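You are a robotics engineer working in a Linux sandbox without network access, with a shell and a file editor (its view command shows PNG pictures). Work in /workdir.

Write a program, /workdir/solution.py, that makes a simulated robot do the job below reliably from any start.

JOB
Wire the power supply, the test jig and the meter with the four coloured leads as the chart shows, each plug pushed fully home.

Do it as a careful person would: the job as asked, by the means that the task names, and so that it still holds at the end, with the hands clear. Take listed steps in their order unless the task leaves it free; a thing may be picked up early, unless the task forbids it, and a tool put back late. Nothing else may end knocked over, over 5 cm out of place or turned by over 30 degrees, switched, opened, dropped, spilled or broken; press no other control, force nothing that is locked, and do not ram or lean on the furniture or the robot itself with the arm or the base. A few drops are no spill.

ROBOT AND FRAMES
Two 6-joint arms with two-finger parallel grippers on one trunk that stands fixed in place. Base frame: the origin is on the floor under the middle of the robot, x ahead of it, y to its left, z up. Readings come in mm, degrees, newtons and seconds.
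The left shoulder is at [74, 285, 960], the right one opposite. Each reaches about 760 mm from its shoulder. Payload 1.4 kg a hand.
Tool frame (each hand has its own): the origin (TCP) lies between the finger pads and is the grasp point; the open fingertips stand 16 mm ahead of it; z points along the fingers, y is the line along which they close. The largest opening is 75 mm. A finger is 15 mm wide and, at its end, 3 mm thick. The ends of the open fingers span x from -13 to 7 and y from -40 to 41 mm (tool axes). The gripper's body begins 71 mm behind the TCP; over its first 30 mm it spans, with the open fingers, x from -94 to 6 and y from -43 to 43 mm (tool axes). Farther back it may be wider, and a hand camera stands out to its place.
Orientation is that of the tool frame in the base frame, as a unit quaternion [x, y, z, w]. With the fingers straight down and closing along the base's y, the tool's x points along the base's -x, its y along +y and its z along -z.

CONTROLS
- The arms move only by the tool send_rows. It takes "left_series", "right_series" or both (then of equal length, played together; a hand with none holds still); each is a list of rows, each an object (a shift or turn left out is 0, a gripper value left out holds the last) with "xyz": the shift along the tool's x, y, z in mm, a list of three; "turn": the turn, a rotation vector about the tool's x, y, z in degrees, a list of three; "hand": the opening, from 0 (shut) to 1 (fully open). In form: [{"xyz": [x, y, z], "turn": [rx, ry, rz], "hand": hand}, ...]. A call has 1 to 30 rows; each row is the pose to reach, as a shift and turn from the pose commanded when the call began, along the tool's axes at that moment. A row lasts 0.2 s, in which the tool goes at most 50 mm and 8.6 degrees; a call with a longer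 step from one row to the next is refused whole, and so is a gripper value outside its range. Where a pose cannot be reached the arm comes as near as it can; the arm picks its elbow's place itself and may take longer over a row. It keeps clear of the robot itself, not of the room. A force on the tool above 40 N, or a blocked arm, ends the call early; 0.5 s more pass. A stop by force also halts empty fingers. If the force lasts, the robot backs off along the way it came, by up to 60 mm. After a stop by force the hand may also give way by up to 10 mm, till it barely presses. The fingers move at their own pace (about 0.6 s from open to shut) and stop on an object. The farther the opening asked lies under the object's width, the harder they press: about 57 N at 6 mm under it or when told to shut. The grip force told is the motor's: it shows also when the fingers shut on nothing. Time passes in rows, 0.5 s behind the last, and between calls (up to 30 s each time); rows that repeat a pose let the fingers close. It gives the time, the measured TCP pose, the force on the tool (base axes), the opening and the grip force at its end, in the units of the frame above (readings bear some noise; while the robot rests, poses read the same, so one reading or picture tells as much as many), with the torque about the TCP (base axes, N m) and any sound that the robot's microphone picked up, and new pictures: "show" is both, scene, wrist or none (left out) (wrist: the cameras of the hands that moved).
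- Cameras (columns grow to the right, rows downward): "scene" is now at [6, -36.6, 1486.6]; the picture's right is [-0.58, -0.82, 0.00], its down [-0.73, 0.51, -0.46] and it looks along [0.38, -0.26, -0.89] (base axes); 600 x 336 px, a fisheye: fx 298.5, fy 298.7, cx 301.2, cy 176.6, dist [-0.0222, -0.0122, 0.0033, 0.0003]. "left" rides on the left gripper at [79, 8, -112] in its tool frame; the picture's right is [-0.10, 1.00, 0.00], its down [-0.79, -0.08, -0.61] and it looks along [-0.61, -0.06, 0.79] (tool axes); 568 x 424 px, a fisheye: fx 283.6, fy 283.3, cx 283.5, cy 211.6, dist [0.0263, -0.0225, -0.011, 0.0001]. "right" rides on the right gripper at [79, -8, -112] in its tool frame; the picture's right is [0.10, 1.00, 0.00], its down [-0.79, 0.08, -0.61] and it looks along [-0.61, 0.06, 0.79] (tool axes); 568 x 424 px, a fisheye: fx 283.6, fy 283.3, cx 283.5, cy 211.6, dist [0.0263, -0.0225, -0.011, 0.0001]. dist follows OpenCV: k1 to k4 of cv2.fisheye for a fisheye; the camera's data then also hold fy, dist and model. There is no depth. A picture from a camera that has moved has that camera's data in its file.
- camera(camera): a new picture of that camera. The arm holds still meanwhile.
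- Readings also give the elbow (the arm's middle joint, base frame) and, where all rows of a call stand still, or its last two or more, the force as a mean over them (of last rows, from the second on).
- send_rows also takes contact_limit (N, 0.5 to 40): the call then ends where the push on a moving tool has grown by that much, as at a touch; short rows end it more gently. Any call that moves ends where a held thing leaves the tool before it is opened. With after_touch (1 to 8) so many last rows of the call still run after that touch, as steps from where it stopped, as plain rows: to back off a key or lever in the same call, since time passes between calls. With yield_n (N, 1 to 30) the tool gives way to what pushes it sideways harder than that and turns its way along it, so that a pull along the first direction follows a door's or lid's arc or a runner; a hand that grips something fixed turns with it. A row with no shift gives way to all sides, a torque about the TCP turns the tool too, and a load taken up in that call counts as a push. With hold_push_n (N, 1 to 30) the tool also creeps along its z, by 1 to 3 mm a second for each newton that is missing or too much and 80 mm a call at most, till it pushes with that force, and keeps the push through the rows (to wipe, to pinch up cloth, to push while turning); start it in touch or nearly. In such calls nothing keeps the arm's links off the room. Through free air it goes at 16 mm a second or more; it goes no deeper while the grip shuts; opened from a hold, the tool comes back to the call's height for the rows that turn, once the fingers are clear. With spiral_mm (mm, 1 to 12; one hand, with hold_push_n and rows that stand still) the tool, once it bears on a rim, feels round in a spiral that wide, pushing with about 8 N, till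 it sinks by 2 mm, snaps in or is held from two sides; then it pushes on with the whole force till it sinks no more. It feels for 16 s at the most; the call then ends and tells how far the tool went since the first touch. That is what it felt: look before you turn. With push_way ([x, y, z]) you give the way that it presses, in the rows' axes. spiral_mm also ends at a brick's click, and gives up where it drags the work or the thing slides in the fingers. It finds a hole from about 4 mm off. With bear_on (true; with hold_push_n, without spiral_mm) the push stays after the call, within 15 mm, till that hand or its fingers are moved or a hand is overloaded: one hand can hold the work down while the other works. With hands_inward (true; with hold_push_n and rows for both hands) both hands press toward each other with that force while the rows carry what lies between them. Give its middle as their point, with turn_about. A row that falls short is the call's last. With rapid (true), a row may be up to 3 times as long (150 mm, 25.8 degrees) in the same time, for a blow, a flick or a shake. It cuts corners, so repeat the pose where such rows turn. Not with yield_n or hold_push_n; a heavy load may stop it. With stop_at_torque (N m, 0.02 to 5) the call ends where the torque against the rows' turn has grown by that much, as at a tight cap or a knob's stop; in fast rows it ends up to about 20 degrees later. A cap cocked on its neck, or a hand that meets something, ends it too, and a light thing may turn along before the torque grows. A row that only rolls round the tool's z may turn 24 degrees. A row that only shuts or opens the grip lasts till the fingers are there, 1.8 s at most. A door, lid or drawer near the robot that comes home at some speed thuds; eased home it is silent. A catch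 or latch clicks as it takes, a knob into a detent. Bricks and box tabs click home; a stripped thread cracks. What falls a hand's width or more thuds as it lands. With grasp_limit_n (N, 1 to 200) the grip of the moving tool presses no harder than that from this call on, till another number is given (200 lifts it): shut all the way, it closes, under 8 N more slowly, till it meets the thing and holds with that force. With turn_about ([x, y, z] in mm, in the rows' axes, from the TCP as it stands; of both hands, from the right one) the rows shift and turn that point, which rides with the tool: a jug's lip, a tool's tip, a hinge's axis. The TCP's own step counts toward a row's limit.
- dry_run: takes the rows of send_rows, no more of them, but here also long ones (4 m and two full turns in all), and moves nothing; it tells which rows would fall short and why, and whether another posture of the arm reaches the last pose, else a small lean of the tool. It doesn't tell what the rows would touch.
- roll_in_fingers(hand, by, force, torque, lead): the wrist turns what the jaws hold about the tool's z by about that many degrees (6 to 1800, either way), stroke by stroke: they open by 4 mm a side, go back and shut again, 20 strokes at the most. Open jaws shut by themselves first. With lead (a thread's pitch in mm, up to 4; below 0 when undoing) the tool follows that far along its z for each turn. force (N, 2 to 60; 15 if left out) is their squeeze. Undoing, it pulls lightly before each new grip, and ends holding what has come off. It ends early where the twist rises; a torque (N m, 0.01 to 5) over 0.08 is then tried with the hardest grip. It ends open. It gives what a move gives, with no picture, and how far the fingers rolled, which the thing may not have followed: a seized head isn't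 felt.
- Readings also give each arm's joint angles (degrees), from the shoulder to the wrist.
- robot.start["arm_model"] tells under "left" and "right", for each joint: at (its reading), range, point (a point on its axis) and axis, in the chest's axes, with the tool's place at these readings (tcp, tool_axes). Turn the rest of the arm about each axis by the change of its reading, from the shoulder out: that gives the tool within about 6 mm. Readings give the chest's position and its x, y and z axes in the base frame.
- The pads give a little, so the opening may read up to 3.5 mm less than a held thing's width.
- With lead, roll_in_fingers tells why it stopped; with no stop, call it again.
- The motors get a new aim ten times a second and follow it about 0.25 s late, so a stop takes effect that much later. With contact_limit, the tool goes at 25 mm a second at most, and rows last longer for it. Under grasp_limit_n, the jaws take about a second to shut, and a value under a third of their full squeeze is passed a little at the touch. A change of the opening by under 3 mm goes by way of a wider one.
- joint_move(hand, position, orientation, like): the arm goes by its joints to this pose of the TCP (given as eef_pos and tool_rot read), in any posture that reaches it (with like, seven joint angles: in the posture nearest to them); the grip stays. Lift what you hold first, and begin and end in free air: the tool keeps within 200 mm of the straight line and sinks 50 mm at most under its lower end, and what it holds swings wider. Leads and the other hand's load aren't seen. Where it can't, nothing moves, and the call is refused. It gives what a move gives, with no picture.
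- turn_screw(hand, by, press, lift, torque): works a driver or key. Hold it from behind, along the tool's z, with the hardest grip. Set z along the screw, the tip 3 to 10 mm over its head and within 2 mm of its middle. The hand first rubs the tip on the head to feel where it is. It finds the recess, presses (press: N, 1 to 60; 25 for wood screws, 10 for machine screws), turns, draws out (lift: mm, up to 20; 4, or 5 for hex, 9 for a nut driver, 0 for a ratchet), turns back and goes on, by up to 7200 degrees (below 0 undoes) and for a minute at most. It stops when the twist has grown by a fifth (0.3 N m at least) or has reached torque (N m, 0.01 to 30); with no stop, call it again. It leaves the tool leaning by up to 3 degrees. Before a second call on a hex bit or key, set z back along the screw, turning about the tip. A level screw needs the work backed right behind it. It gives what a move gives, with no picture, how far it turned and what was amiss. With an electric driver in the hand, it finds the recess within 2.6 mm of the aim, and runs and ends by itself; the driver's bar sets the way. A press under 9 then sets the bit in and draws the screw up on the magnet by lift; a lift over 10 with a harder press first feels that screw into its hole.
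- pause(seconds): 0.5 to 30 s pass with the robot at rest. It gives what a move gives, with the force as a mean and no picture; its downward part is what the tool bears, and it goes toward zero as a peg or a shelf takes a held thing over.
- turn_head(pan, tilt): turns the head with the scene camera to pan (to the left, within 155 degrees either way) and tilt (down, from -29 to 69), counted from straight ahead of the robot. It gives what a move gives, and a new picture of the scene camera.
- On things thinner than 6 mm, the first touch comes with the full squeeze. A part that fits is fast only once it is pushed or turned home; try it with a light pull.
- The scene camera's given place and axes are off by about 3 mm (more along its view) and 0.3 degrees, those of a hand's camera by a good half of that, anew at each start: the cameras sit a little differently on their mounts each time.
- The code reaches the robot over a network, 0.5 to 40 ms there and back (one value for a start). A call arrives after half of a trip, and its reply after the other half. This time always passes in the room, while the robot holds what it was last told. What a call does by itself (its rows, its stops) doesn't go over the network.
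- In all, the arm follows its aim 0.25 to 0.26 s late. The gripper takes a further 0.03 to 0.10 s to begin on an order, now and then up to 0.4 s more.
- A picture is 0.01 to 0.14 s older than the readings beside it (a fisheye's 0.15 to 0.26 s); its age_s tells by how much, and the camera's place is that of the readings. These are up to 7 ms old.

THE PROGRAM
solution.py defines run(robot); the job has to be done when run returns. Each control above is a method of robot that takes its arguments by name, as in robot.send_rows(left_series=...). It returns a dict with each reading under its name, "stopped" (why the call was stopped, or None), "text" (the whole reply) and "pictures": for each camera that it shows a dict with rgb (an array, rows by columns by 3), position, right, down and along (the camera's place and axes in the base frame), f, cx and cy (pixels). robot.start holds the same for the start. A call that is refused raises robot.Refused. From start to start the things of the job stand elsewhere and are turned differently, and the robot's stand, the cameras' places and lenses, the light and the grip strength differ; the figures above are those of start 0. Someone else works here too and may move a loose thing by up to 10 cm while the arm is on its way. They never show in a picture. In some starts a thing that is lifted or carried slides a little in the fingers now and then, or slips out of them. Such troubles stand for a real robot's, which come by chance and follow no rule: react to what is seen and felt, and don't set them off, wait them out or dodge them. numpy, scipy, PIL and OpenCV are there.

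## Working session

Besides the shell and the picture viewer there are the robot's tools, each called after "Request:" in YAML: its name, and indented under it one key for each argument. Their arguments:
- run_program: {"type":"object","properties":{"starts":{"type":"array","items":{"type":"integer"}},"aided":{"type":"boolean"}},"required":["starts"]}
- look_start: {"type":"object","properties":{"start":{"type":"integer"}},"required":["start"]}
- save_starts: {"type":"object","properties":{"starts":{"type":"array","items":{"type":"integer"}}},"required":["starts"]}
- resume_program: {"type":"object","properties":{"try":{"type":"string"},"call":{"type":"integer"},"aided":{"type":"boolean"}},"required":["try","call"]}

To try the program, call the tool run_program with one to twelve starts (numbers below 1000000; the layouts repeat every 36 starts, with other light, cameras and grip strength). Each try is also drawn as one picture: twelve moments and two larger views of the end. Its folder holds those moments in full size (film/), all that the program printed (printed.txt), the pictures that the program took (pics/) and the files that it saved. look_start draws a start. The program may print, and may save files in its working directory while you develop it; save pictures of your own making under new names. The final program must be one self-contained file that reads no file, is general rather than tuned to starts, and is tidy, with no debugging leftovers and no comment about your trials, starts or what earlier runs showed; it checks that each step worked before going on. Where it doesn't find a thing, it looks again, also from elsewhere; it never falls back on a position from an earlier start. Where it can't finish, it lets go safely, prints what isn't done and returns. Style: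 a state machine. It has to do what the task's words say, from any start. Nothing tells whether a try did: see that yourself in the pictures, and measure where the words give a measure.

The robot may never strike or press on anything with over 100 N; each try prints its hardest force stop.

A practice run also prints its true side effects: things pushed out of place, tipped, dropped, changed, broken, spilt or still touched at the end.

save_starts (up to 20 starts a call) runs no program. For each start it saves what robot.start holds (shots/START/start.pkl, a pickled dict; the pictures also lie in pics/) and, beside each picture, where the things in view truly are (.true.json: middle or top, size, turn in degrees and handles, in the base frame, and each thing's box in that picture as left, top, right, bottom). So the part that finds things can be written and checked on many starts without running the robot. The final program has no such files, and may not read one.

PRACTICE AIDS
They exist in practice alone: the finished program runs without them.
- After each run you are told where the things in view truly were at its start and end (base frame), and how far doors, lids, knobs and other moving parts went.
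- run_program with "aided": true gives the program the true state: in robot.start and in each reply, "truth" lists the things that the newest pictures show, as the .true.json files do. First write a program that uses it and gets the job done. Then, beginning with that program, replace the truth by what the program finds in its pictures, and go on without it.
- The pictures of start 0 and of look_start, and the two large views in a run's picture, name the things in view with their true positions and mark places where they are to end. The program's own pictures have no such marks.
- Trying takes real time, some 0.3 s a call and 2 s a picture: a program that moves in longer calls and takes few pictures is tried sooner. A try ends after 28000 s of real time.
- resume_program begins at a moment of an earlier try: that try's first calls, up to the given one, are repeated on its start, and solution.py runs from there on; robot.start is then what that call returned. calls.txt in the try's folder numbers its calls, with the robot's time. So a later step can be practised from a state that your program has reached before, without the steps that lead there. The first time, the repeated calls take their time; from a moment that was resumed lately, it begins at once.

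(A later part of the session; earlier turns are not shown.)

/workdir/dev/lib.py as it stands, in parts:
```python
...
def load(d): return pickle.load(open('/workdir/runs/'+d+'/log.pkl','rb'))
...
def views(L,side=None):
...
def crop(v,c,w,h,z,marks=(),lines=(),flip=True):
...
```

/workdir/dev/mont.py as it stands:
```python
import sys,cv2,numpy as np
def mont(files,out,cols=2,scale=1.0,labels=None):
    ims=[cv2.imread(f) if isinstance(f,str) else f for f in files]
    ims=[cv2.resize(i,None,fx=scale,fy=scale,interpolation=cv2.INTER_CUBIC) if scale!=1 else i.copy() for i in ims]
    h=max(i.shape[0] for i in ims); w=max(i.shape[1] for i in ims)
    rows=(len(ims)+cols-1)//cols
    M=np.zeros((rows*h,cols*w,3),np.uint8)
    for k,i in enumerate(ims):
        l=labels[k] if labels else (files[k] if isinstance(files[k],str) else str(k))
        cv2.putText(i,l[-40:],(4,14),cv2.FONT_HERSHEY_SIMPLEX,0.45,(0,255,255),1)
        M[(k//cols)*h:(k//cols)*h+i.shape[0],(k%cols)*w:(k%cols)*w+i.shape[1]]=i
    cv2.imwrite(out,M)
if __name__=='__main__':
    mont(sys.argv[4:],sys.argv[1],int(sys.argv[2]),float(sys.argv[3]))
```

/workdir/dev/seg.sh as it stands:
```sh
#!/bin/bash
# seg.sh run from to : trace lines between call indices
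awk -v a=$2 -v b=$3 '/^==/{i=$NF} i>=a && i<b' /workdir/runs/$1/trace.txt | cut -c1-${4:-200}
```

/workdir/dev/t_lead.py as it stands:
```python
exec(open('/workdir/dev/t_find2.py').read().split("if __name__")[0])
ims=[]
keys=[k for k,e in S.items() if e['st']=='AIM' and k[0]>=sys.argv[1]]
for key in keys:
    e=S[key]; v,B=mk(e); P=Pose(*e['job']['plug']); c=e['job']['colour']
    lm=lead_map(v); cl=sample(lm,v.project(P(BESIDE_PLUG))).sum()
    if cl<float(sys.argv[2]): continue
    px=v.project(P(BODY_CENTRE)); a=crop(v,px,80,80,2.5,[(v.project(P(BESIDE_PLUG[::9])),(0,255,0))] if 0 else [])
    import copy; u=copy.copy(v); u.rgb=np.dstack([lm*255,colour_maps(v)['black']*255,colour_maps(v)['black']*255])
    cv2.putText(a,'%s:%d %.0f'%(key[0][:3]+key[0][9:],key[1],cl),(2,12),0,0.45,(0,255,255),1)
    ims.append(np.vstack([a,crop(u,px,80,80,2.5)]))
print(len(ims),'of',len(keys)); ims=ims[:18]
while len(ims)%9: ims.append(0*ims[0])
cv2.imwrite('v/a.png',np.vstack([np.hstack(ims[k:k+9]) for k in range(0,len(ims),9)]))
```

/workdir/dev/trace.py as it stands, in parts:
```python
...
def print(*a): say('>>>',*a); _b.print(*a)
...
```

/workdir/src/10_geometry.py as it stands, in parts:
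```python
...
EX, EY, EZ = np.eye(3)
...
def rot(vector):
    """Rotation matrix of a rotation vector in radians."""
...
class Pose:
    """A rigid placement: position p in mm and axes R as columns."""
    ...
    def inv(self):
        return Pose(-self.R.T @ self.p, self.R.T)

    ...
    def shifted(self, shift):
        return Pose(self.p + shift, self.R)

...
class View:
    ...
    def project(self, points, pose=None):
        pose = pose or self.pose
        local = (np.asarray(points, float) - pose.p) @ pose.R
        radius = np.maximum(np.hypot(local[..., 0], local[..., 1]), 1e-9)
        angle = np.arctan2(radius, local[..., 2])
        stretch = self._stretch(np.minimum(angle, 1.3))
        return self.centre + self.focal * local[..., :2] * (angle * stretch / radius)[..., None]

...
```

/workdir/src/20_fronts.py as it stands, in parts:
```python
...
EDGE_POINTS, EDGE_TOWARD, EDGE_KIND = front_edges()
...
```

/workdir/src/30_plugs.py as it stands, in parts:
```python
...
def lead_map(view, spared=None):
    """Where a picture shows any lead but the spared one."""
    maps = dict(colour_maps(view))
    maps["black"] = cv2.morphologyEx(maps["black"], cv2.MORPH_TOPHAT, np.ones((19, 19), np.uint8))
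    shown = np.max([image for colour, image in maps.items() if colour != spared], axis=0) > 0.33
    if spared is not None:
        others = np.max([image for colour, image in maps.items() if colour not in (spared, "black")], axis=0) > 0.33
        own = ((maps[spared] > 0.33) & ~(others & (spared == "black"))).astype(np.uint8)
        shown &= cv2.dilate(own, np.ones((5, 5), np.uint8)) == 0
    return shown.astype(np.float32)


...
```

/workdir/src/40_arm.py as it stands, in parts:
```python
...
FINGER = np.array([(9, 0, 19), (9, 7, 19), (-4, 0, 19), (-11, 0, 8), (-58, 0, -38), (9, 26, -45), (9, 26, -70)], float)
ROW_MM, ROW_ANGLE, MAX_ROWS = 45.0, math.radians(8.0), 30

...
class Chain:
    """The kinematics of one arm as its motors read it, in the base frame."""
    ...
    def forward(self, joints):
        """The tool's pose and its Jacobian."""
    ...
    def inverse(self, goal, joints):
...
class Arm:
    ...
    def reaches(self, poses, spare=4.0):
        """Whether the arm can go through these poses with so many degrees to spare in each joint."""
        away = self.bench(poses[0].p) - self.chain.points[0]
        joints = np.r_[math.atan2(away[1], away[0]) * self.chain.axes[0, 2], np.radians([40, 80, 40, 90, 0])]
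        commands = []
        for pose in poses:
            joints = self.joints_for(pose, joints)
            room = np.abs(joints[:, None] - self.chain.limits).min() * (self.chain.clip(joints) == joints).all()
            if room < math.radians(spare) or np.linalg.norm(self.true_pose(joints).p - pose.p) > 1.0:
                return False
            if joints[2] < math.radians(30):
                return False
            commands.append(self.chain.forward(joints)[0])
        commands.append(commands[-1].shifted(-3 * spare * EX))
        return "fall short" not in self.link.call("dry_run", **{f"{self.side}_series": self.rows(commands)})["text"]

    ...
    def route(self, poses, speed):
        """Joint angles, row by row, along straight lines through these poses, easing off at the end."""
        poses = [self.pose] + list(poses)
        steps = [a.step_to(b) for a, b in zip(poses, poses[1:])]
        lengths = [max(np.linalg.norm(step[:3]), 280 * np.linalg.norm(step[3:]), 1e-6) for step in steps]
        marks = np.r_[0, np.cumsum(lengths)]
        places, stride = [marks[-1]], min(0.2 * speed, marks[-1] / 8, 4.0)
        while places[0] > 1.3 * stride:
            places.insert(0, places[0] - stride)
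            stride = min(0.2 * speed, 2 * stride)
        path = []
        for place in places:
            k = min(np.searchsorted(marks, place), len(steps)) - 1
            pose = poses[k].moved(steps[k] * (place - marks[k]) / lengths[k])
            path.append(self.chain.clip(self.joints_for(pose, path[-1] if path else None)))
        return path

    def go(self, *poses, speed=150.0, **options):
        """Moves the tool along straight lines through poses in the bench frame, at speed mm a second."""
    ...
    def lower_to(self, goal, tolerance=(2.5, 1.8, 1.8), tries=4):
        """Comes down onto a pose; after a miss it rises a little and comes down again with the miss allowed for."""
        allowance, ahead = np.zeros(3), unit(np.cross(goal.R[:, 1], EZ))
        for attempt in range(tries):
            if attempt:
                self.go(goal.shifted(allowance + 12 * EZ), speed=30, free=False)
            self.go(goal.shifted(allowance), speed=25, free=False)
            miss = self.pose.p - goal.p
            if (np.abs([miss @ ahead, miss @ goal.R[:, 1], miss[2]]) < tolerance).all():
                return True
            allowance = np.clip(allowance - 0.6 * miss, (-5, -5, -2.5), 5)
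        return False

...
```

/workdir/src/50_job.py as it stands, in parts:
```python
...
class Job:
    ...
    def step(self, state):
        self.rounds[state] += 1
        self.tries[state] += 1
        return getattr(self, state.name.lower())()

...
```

View /workdir/v/a.png

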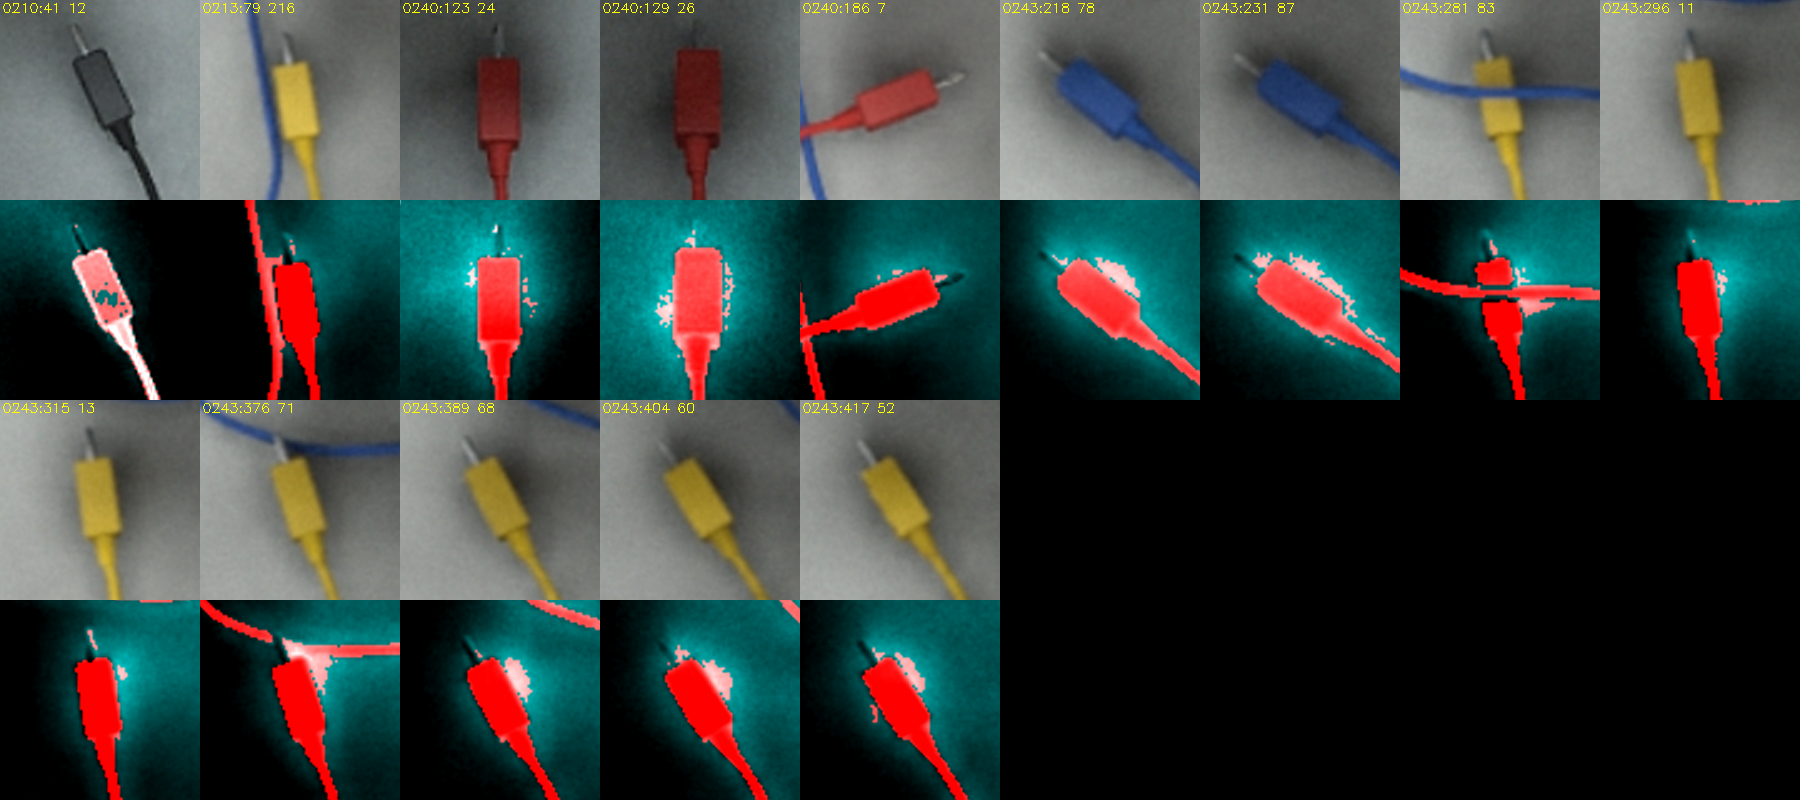

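Request:
run_program:
  starts: [3]
  aided: true

```text
start 3: the program ran to its end; ended at 6 s after 161 calls; force stops 0; side effects: none; picture: runs/025_start3/film.png
truly, at the start (base frame, mm): black test lead middle [368.0, 188.0, 744.0]; black plug middle [486.0, 254.0, 746.0], turned -95.0 degrees; black plug middle [473.0, 105.0, 746.0], turned -95.0 degrees; red test lead middle [324.0, 72.0, 743.0]; red plug middle [417.0, 169.0, 746.0], turned -78.0 degrees; red plug middle [449.0, 23.0, 746.0], turned -78.0 degrees; blue test lead middle [340.0, -121.0, 743.0]; blue plug middle [431.0, -23.0, 746.0], turned -77.0 degrees; blue plug middle [466.0, -169.0, 746.0], turned -77.0 degrees; yellow test lead middle [296.0, -306.0, 743.0]; yellow plug middle [382.0, -202.0, 746.0], turned -74.0 degrees; yellow plug middle [424.0, -346.0, 746.0], turned -74.0 degrees
truly, at the end (base frame, mm): black test lead middle [368.0, 188.0, 744.0]; black plug middle [486.0, 254.0, 746.0], turned -95.0 degrees; black plug middle [473.0, 105.0, 746.0], turned -95.0 degrees; red test lead middle [324.0, 72.0, 743.0]; red plug middle [417.0, 169.0, 746.0], turned -78.0 degrees; red plug middle [449.0, 23.0, 746.0], turned -78.0 degrees; blue test lead middle [340.0, -121.0, 743.0]; blue plug middle [431.0, -23.0, 746.0], turned -77.0 degrees; blue plug middle [466.0, -169.0, 746.0], turned -77.0 degrees; yellow test lead middle [296.0, -306.0, 743.0]; yellow plug middle [382.0, -202.0, 746.0], turned -74.0 degrees; yellow plug middle [424.0, -346.0, 746.0], turned -74.0 degrees; carton of crimps middle [545.0, 460.0, 760.0], turned -91.0 degrees; carton of ferrules middle [630.0, 460.0, 770.0], turned -87.0 degrees; carton of cable ties middle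 [545.0, 545.0, 760.0], turned -93.0 degrees; carton of test clips middle [630.0, 545.0, 770.0], turned -89.0 degrees
48 -60 130   -       240/173b  240/170b  240/166b 
48 -60 210 240/177?  240/175b  240/171b  240/166b 
48 -60 285   -       240/164b  240/161b  240/156b 
48 -60 360   -       240/147b  240/145b    -      
48 -60 440 280/125?  280/124?  280/123?  280/120? 
48 -30 130 270/170b  290/166b  290/164b  290/161b 
48 -30 210 280/178?  290/175b  290/172b  290/167b 
48 -30 285 280/177?  290/173b  290/170b  290/166b 
48 -30 360 270/166b  290/162b  290/160b  280/157b 
48 -30 440   -         -         -         -      
48 0 130 300/157b  320/154b  320/152b  320/149b 
48 0 210 300/171b  320/167b  320/164b  320/161b 
48 0 285 300/177?  320/172b  320/170b  320/166b 
48 0 360 300/175b  320/170b  320/167b  320/163b 
48 0 440 240/169b    -         -         -      
48 30 130 280/139b  300/137b  300/135b  300/132b 
48 30 210 280/159b  300/155b  300/153b  300/149b 
48 30 285 280/173b  300/168b  300/165b  300/161b 
48 30 360 290/176?  300/173b  300/170b  300/166b 
48 30 440 280/173b  300/169b  300/166b  300/163b 
48 60 130 310/114?  310/113?  310/111?  310/109? 
48 60 210 240/141?  250/140b  250/138b  250/135b 
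48 60 285 240/159b  250/156b  250/153b  250/150b 
48 60 360 240/174b  250/170b  250/166b  250/162b 
48 60 440 240/177?  250/173b  250/170b  250/166b 
35 -60 130   -         -         -         -      
35 -60 210   -         -         -         -      
35 -60 285   -         -         -         -      
35 -60 360   -         -         -         -      
35 -60 440   -         -         -         -      
35 -30 130 290/156b  290/154b  280/153b    -      
35 -30 210 290/165b  290/163b  280/161b    -      
35 -30 285 290/166b  290/163b  280/162b    -      
35 -30 360 290/158b  290/156b  280/155b    -      
35 -30 440   -         -         -         -      
35 0 130 310/147b  310/146b  300/145b    -      
35 0 210 310/159b  310/157b  300/156b    -      
35 0 285 310/164b  310/162b  300/161b  250/164b 
35 0 360 310/162b  310/160b  300/159b  240/163b 
35 0 440   -         -         -         -      
every row is in reach
```

```bash
cd /workdir && cat > dev/ed.py <<'E'
class F:
    def __init__(s,n): s.n='/workdir/'+n; s.s=open(s.n).read()
    def __enter__(s): return s
    def __exit__(s,t,*a):
        if t is None: open(s.n,'w').write(s.s)
    def rep(s,a,b):
        assert s.s.count(a)==1,(s.s.count(a),a); s.s=s.s.replace(a,b)
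    def between(s,a,b,new):
        i=s.s.index(a); j=s.s.index(b,i); s.s=s.s[:i]+new+s.s[j:]
E
python3 - <<'E'
exec(open('/workdir/dev/ed.py').read())
with F('src/30_plugs.py') as f:
    f.rep('''    maps["black"] = cv2.morphologyEx(maps["black"], cv2.MORPH_TOPHAT, np.ones((19, 19), np.uint8))
''','''    darkness = cv2.GaussianBlur(-np.log(view.rgb + 10).min(axis=2) / 1.2, (0, 0), 0.6)
    maps["black"] = cv2.morphologyEx(darkness, cv2.MORPH_TOPHAT, np.ones((19, 19)))
''')
with F('src/40_arm.py') as f:
    f.rep('''        commands.append(commands[-1].shifted(-3 * spare * EX))
''','''        commands += [command.shifted(-(BODY_ROOM + spare) * EX) for command in commands]
''')
    f.rep('''ROW_MM, ROW_ANGLE''','''BODY_ROOM = 21.0    # mm that the hand keeps from the trunk
ROW_MM, ROW_ANGLE''')
    f.rep("280 * np.linalg.norm(step[3:])","400 * np.linalg.norm(step[3:])")
    f.rep('''            self.go(goal.shifted(allowance), speed=25, free=False)
''','''            if not self.go(goal.shifted(allowance), speed=25, free=False):
                break
''')
E
python3 dev/t_lead.py 019 3; dev/seg.sh 024_start0 121 150; dev/seg.sh 024_start0 214 262
```

```text
20 of 103
== CHOOSE black 0 V left i 121
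== AIM red 24 V left i 121
     look 123 False [0.0 0.0 -0.0 0.0 -0.0 -0.0] 
   find red 0.65[-94 37 -8] 0.53[-111 -129 -8] 0.27[-237 55 180] 0.25[-153 50 -8] 0.24[-189 -107 7]
   fit_plug red [-93.0 38.2 6.6] hd -6 d [1.0 1.0 0.5] [8.1 0.2 1.8] share 0.81 loc False
   clutter 24 lean 1
== AIM red 24 V left i 124
     look 126 True [-2.0 1.7 -3.0 0.1 0.5 -0.1] 
   find red 0.78[-119 57 -8] 0.76[-140 -95 -8] 0.25[-187 70 165]
   fit_plug red [-119.1 55.6 6.7] hd -8 d [0.1 -1.0 0.6] [-2.8 0.9 -0.1] share 0.98 loc True
   clutter 0 lean 9
== AIM red 24 V left i 127
     look 129 True [0.1 0.2 -0.7 0.0 0.2 -0.0] 
   find red 0.79[-119 55 -8] 0.74[-138 -93 -8] 0.25[-190 61 -15] 0.23[-241 -93 -22] 0.23[-201 -74 15]
   fit_plug red [-119.7 55.8 7.1] hd -7 d [-0.8 0.6 0.9] [0.0 2.8 0.5] share 0.93 loc True
   clutter 26 lean 10
== SHIFT red 24 V left i 130
   lower True 1 [-0.7 -0.9 1.8]
   shifted to [-125 16 -7]
== AIM red 24 V left i 140
     look 142 True [0.0 -0.0 0.6 -0.1 0.0 -0.1] 
   find red 0.77[-122 14 -15] 0.72[-138 -93 -8] 0.25[-207 46 150] 0.23[-203 -75 15]
   fit_plug red [-123.0 15.4 6.3] hd -14 d [-0.9 1.2 0.2] [-1.1 0.1 1.2] share 0.98 loc True
   clutter 0 lean 10
== GRASP red 24 V left i 145
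     look 146 True [2.5 0.2 2.7 -0.1 -0.5 0.1] 
   fit_plug red [-123.2 15.7 6.6] hd -13 d [-0.4 0.3 0.5] [-0.2 -1.0 0.7] share 1.00 loc True
   lower True 1 [0.2 0.5 0.5]
   held [-0.1 0.5 -0.4] open 11.7
== RELEASE red IN + right i 218
   ! 218 ["right hand out of reach, approached as far as the arm can: row 1 (row 1: the arm can't take that pose from this posture; short by 0.0 mm and 3.0 degre"]
== CHECK red IN + right i 220
     look 223 True [-1.8 -0.2 -2.9 -0.2 0.7 0.0] 
   gap IN + -0.5 True
== SURVEY red IN + right i 224
   find blue 0.55[-39 -153 23] 0.53[-107 -18 23] 0.18[-209 -199 -60] 0.13[-168 -212 -158]
   find yellow 0.47[-138 -403 -22] 0.44[-73 -267 -22]
   loose {'blue': ['[-39 -153 23]', '[-107 -18 23]'], 'yellow': ['[-138 -403 -22]', '[-73 -267 -22]']}
== CHOOSE red IN + right i 227
== AIM blue COM right i 227
     look 229 True [-0.5 -0.7 -1.0 0.0 0.2 -0.1] 
   find blue 0.72[-40 -149 30] 0.68[-106 -16 23] 0.22[-90 -181 23] 0.20[-172 -37 -165]
   fit_plug blue [-38.7 -150.1 6.4] hd 26 d [0.3 -1.7 0.3] [1.0 1.4 -3.7] share 0.98 loc True
   clutter 0 lean -0
== GRASP blue COM right i 232
     look 233 True [1.6 -0.1 0.7 0.0 -0.1 -0.2] 
   fit_plug blue [-37.7 -149.9 7.5] hd 25 d [1.0 -0.3 1.3] [-0.2 -3.7 -1.0] share 1.00 loc True
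   lower True 1 [-1.0 -0.3 -1.3]
   held [1.0 -1.0 1.3] open 11.7
== MEASURE blue COM right i 237
     look 238 True [-0.5 0.7 0.3 -0.0 0.0 0.2] tip [-99.6 6.6 5.7]
   fit_held blue tip [-0.0 -0.0 -1.3] pitch -1.5 [0.19 0.18 0.19 0.15] [-0.0 -0.0 -0.5 -0.5] loc True
     look 240 True [1.6 2.5 -0.4 -0.3 0.0 -0.1] tip [-34.4 0.5 -2.9]
== APPROACH blue COM right i 241
     look 243 True [0.4 0.5 -0.3 -0.1 -0.0 -0.1] tip [-4.0 0.3 2.3]
   tip [-4.3 0.3 2.5] seen [-4.0 0.3 2.3] open 11.7
== CATCH blue COM right i 244
   tip [3.8 -0.7 3.2] seen [-4.0 0.3 2.3] open 11.7
== PRESS blue COM right i 245
     F 3 True [4.3 -0.9 3.5] 
     F 6 True [4.7 -0.7 3.8] 
     F 8 True [5.2 -0.8 4.0] 
     F 10 True [5.4 -0.8 4.3] 
     F 0.0 True [4.1 -0.3 3.6] 
   tip [4.1 -0.3 3.6] seen [-4.0 0.3 2.3] open 11.7
== WITHDRAW blue COM right i 250
== APPROACH blue COM right i 251
     look 253 True [0.5 0.1 -0.3 -0.1 -0.0 -0.1] tip [-3.8 0.4 3.7]
   tip [-4.1 0.6 3.8] seen [-3.8 0.4 3.7] open 11.7
== APPROACH blue COM right i 254
     look 256 True [0.2 0.1 -0.3 0.0 -0.0 -0.0] tip [-5.2 -0.2 1.4]
   tip [-5.3 -0.1 1.5] seen [-5.2 -0.2 1.4] open 11.7
== CATCH blue COM right i 257
   tip [5.1 0.3 1.0] seen [-5.2 -0.2 1.4] open 11.7
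== PRESS blue COM right i 258
     F 3 True [7.2 0.4 0.7] 
     F 6 True [11.2 0.5 0.9] 
     F 8 True [13.1 0.3 1.0] 
     F 10 True [14.1 0.6 1.2] 
     F 12 True [15.4 0.2 1.3] 
     F 14 True [19.4 0.3 1.5] snap
     F 10.0 True [19.2 -0.0 1.0] 
     F 2.0 True [18.3 1.0 0.9] 
   tip [18.3 1.0 0.9] seen [-5.2 -0.2 1.4] open 11.7
```

View /workdir/v/a.png

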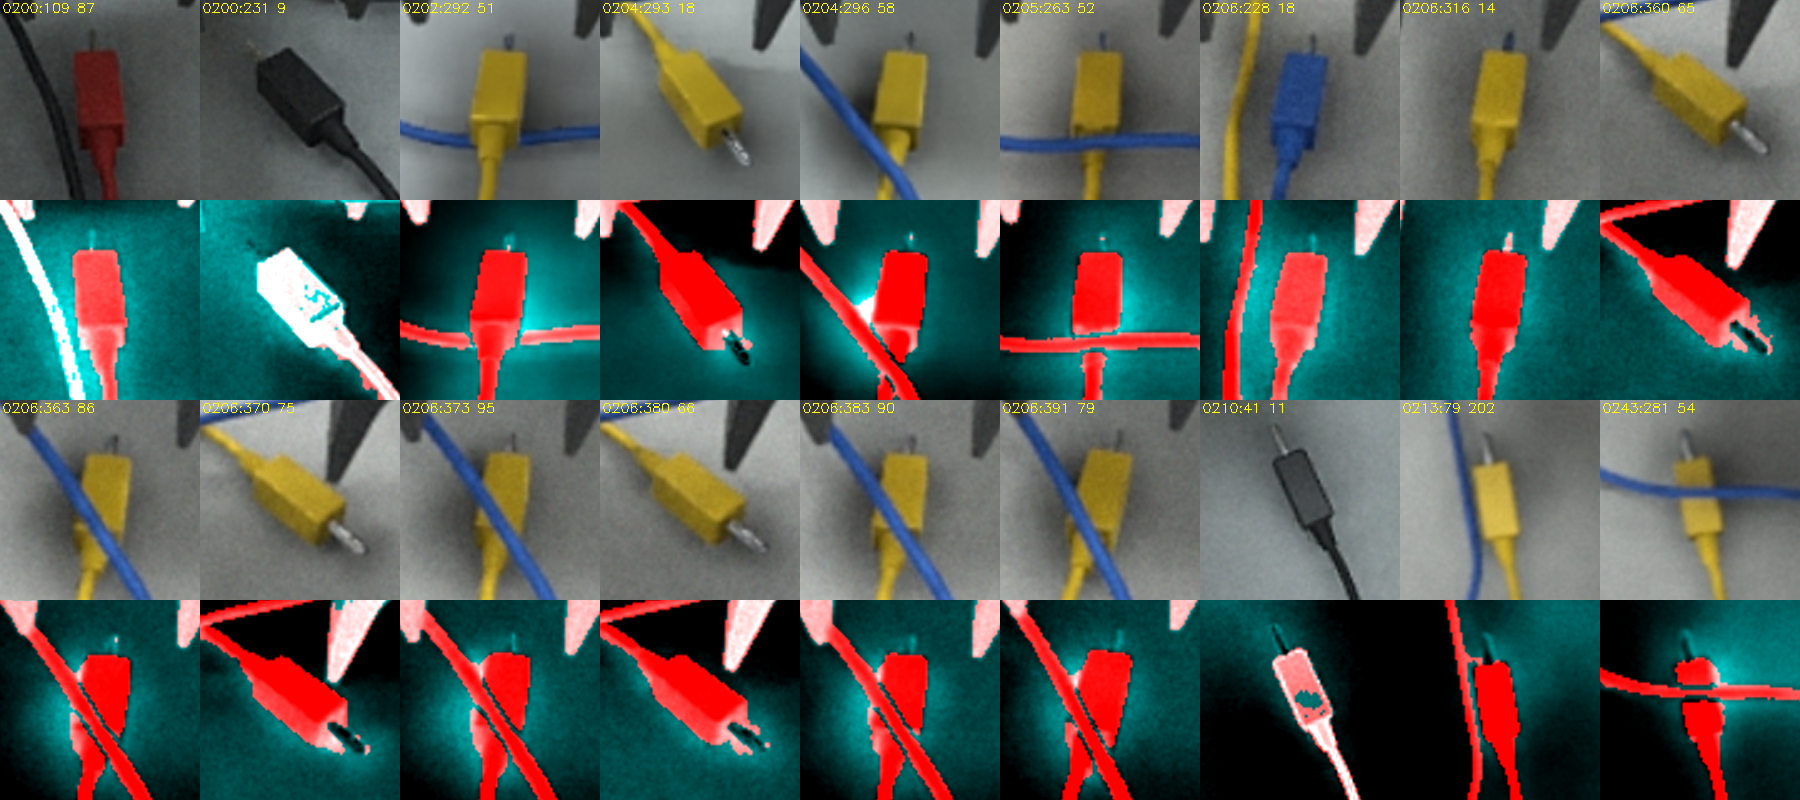

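```bash
cd /workdir && python3 - <<'E'
exec(open('/workdir/dev/lib.py').read())
L=load('024_start0')
for i in list(range(119,130))+[216,217,218,219,220]:
    n,k,r=L[i]; sd='left' if i<200 else 'right'
    print(i,n,r.get('t'),r.get(sd+'_eef_pos'),r.get(sd+'_joint angles'),r['state'][sd]['pose'][0],r.get('lag') and np.degrees(r['lag'][1]),[l for l in r['text'].split('\n') if not l.startswith(('left_','right_','chest','head','t:','stops so','left joints','right joints'))],[(p['age_s'],p['position']) for p in r.get('pictures',{}).values()])
V={v.i:v for v in views(L)}
ims=[]
for i in (123,126):
    v=V[i]; ims.append(crop(v,(284,212),568,424,1.5,[(v.project(EDGE_POINTS),(0,255,0))]))
cv2.imwrite('v/a.png',np.hstack(ims))
E
```

```text
119 send_rows 225.7 [189.0, 530.4, 1002.9] [-58.6, 5.1, 0.0, 93.7, 78.4, 90.0, -13.1] [-338.96  617.22  264.04] [-0.35  0.88 -0.96  0.57  0.7  -0.36] [] []
120 turn_head 226.7 [189.0, 530.5, 1003.0] [-58.6, 5.1, 0.0, 93.7, 78.4, 90.0, -13.1] [-339.09  617.09  264.17] None [] [(0.187, array([  26.2,    0. , 1495.7]))]
121 dry_run None None None [-339.09  617.09  264.17] None ['every row is in reach'] []
122 send_rows 233.1 [408.3, -57.1, 864.4] [41.8, 65.6, 0.0, 29.9, 79.7, 88.4, 41.6] [-120.34   52.54  124.22] [ 0.46  0.91 -0.59  2.28 -0.71 -0.51] [] []
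123 camera None None None [-120.34   52.54  124.22] None ['taken'] [(0.186, array([324. , -39.6, 971.6]))]
124 dry_run None None None [-120.34   52.54  124.22] None ['every row is in reach'] []
125 send_rows 235.9 [426.0, -68.8, 841.5] [43.7, 64.3, 0.0, 36.9, 69.0, 95.5, 43.3] [-103.11   41.33  100.52] [ 0.5  -2.03  0.52 -1.03  0.88  0.69] [] []
126 camera None None None [-103.11   41.33  100.52] None ['taken'] [(0.178, array([327. , -55.8, 936. ]))]
127 dry_run None None None [-104.23   42.14   98.72] None ['every row is in reach'] []
128 send_rows 238.2 [402.3, -52.9, 844.2] [44.2, 52.5, 0.0, 58.6, 58.7, 95.7, 44.1] [-127.92   58.18  101.33] [ 0.52 -2.09  0.68 -0.82  0.85  0.66] [] []
129 camera None None None [-127.92   58.18  101.33] None ['taken'] [(0.188, array([302.5, -39.5, 938.1]))]
216 send_rows 380.4 [513.1, -54.1, 794.1] [34.8, 42.7, 0.0, 99.0, -0.7, 115.9, 24.0] [-23.36  50.    57.21] [-2.37  0.4  -4.06 -8.99  2.63 -1.02] [] []
217 send_rows 382.4 [511.3, -53.6, 793.8] [34.9, 42.5, 0.0, 99.2, -0.5, 115.7, 23.9] [-23.92  49.89  58.35] [-0.49 -0.29 -0.79 -2.25  0.57 -0.11] [] []
218 send_rows 384.1 [510.0, -52.5, 793.7] [35.1, 42.5, 0.0, 99.3, -0.4, 115.6, 23.8] [-24.74  50.08  58.18] [ 0.  0. -0.  0.  0.  0.] ["right hand out of reach, approached as far as the arm can: row 1 (row 1: the arm can't take that pose from this posture; short by 0.0 mm and 3.0 degrees)"] []
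219 send_rows 387.1 [494.0, -52.3, 874.8] [36.4, 31.0, 0.0, 97.2, 13.7, 116.6, 25.0] [-42.94  50.96 138.08] [ 1.61 -3.47  4.31 -2.63  1.5   1.8 ] [] []
220 dry_run None None None [-42.94  50.96 138.08] None ['every row is in reach'] []
```

View /workdir/v/a.png

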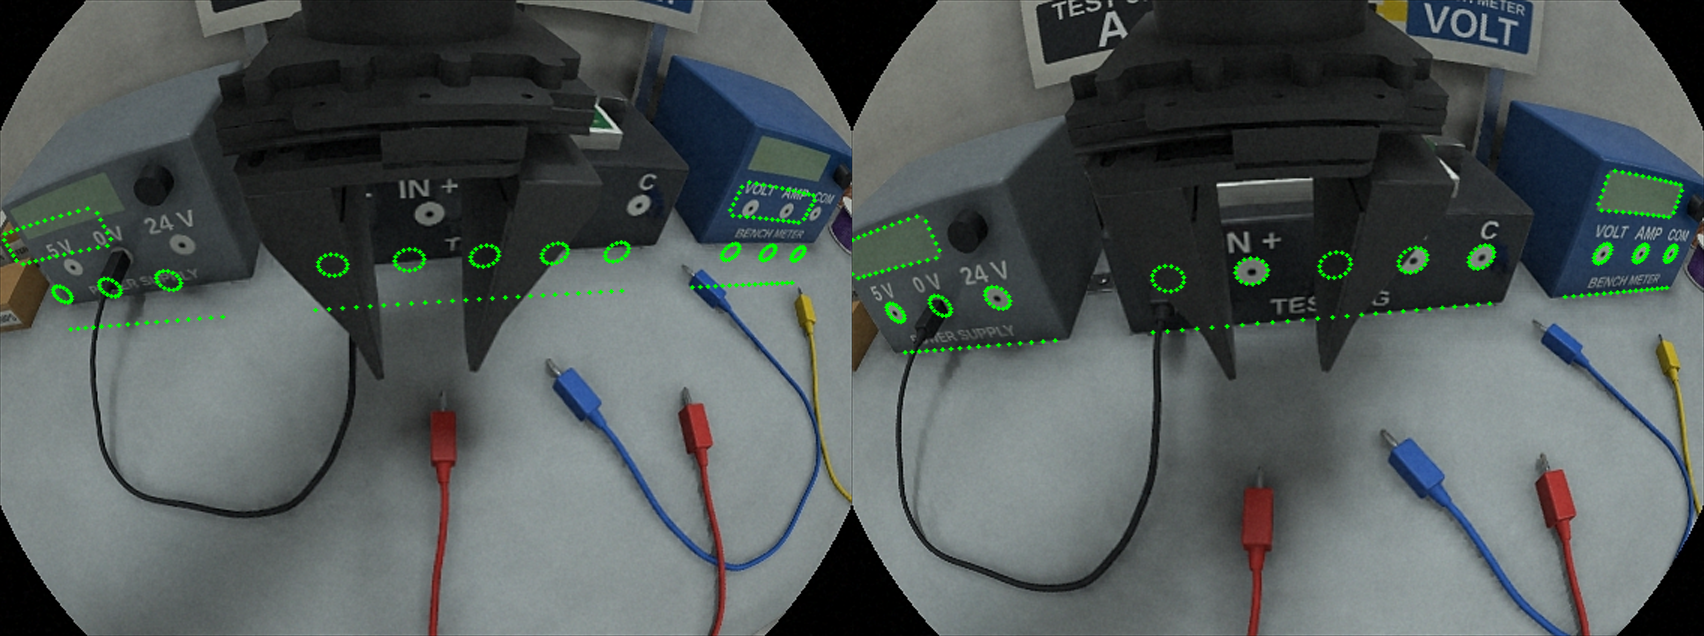

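```bash
cd /workdir && python3 - <<'E'
exec(open('/workdir/dev/lib.py').read())
L=load('024_start0'); ch=Chain(L[0][2],'left')
n,k,r=L[122]; rows=k['left_series']; print(len(rows)); 
last=r['state']['left']['q']+r['lag'][1]; end=ch.forward(last)[0]
P=[Pose(x['xyz'],rot(np.radians(x['turn']))) for x in rows]; c0=end@P[-1].inv()
q=L[120][2]['state']['left']['q']
for p in P:
    q=ch.inverse(c0@p,q); print((c0@p).p,np.degrees(q))
print(np.degrees(r['state']['left']['q']), r['left_ft_force'], r['left_elbow'], L[119][2]['right_eef_pos'])
print(L[123][2]['pictures']['left']['position'], (Pose(r['left_eef_pos'],Rotation.from_quat(r['left_tool_rot']).as_matrix())@Pose(*r['state']['left']['mount'])).p)
E
```

```text
24
[ 191.81  529.22 1005.98] [-58.35   3.89  94.09  77.72  89.53 -12.7 ]
[ 195.98  521.36 1004.45] [-56.88   2.69  95.68  77.11  89.4  -11.83]
[ 199.83  513.43 1002.8 ] [-55.42   1.49  97.28  76.51  89.27 -10.97]
[213.16 479.3  994.04] [-48.83  -2.66 103.39  74.62  89.16  -7.03]
[226.46 444.81 985.44] [-41.35  -5.91 108.35  72.97  89.04  -2.21]
[239.61 409.95 977.03] [-33.09  -8.09 112.19  71.37  88.89   3.4 ]
[252.69 374.86 959.83] [-24.3   -6.3  114.92  69.66  88.73   9.54]
[273.09 341.65 958.7 ] [-15.34  -5.96 114.69  67.76  88.57  15.84]
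[285.37 305.07 950.6 ] [ -6.64  -4.36 115.15  65.69  88.41  21.88]
[297.66 268.75 942.82] [  1.45  -1.56 114.34  63.57  88.27  27.32]
[309.06 232.79 934.52] [  8.73   2.25 112.48  61.57  88.15  31.95]
[320.2  197.31 926.12] [ 15.12   6.88 109.46  59.91  88.05  35.68]
[331.19 162.3  917.64] [ 20.65  12.13 105.28  58.77  87.98  38.55]
[335.44 130.91 909.73] [25.39 17.89 99.95 60.05 87.92 40.64]
[346.2   97.41 901.14] [29.47 24.08 93.41 60.45 87.88 42.07]
[357.34  63.99 892.49] [32.97 30.72 85.5  61.66 87.85 42.92]
[368.34  31.79 883.76] [36.   37.95 75.94 63.95 87.82 42.01]
[379.44  -1.   875.06] [38.64 46.11 64.01 67.68 87.81 41.83]
[389.2  -29.98 867.29] [40.7  54.92 49.84 73.01 87.8  41.53]
[393.97 -44.31 863.37] [41.64 60.62 39.98 77.14 87.79 41.3 ]
[396.27 -51.39 861.38] [42.09 64.28 33.36 80.1  87.79 41.16]
[397.38 -54.89 860.37] [42.31 66.58 29.09 82.06 87.79 41.09]
[397.38 -54.89 860.37] [42.31 66.58 29.09 82.06 87.79 41.09]
[397.38 -54.89 860.37] [42.31 66.58 29.09 82.06 87.79 41.09]
[41.86 65.66 29.68 79.78 88.5  41.6 ] [-10.0, 10.8, -2.5] [253.8, 125.9, 1069.0] [193.1, -524.7, 1005.0]
[324.  -39.6 971.6] [323.93 -40.13 971.61]
```

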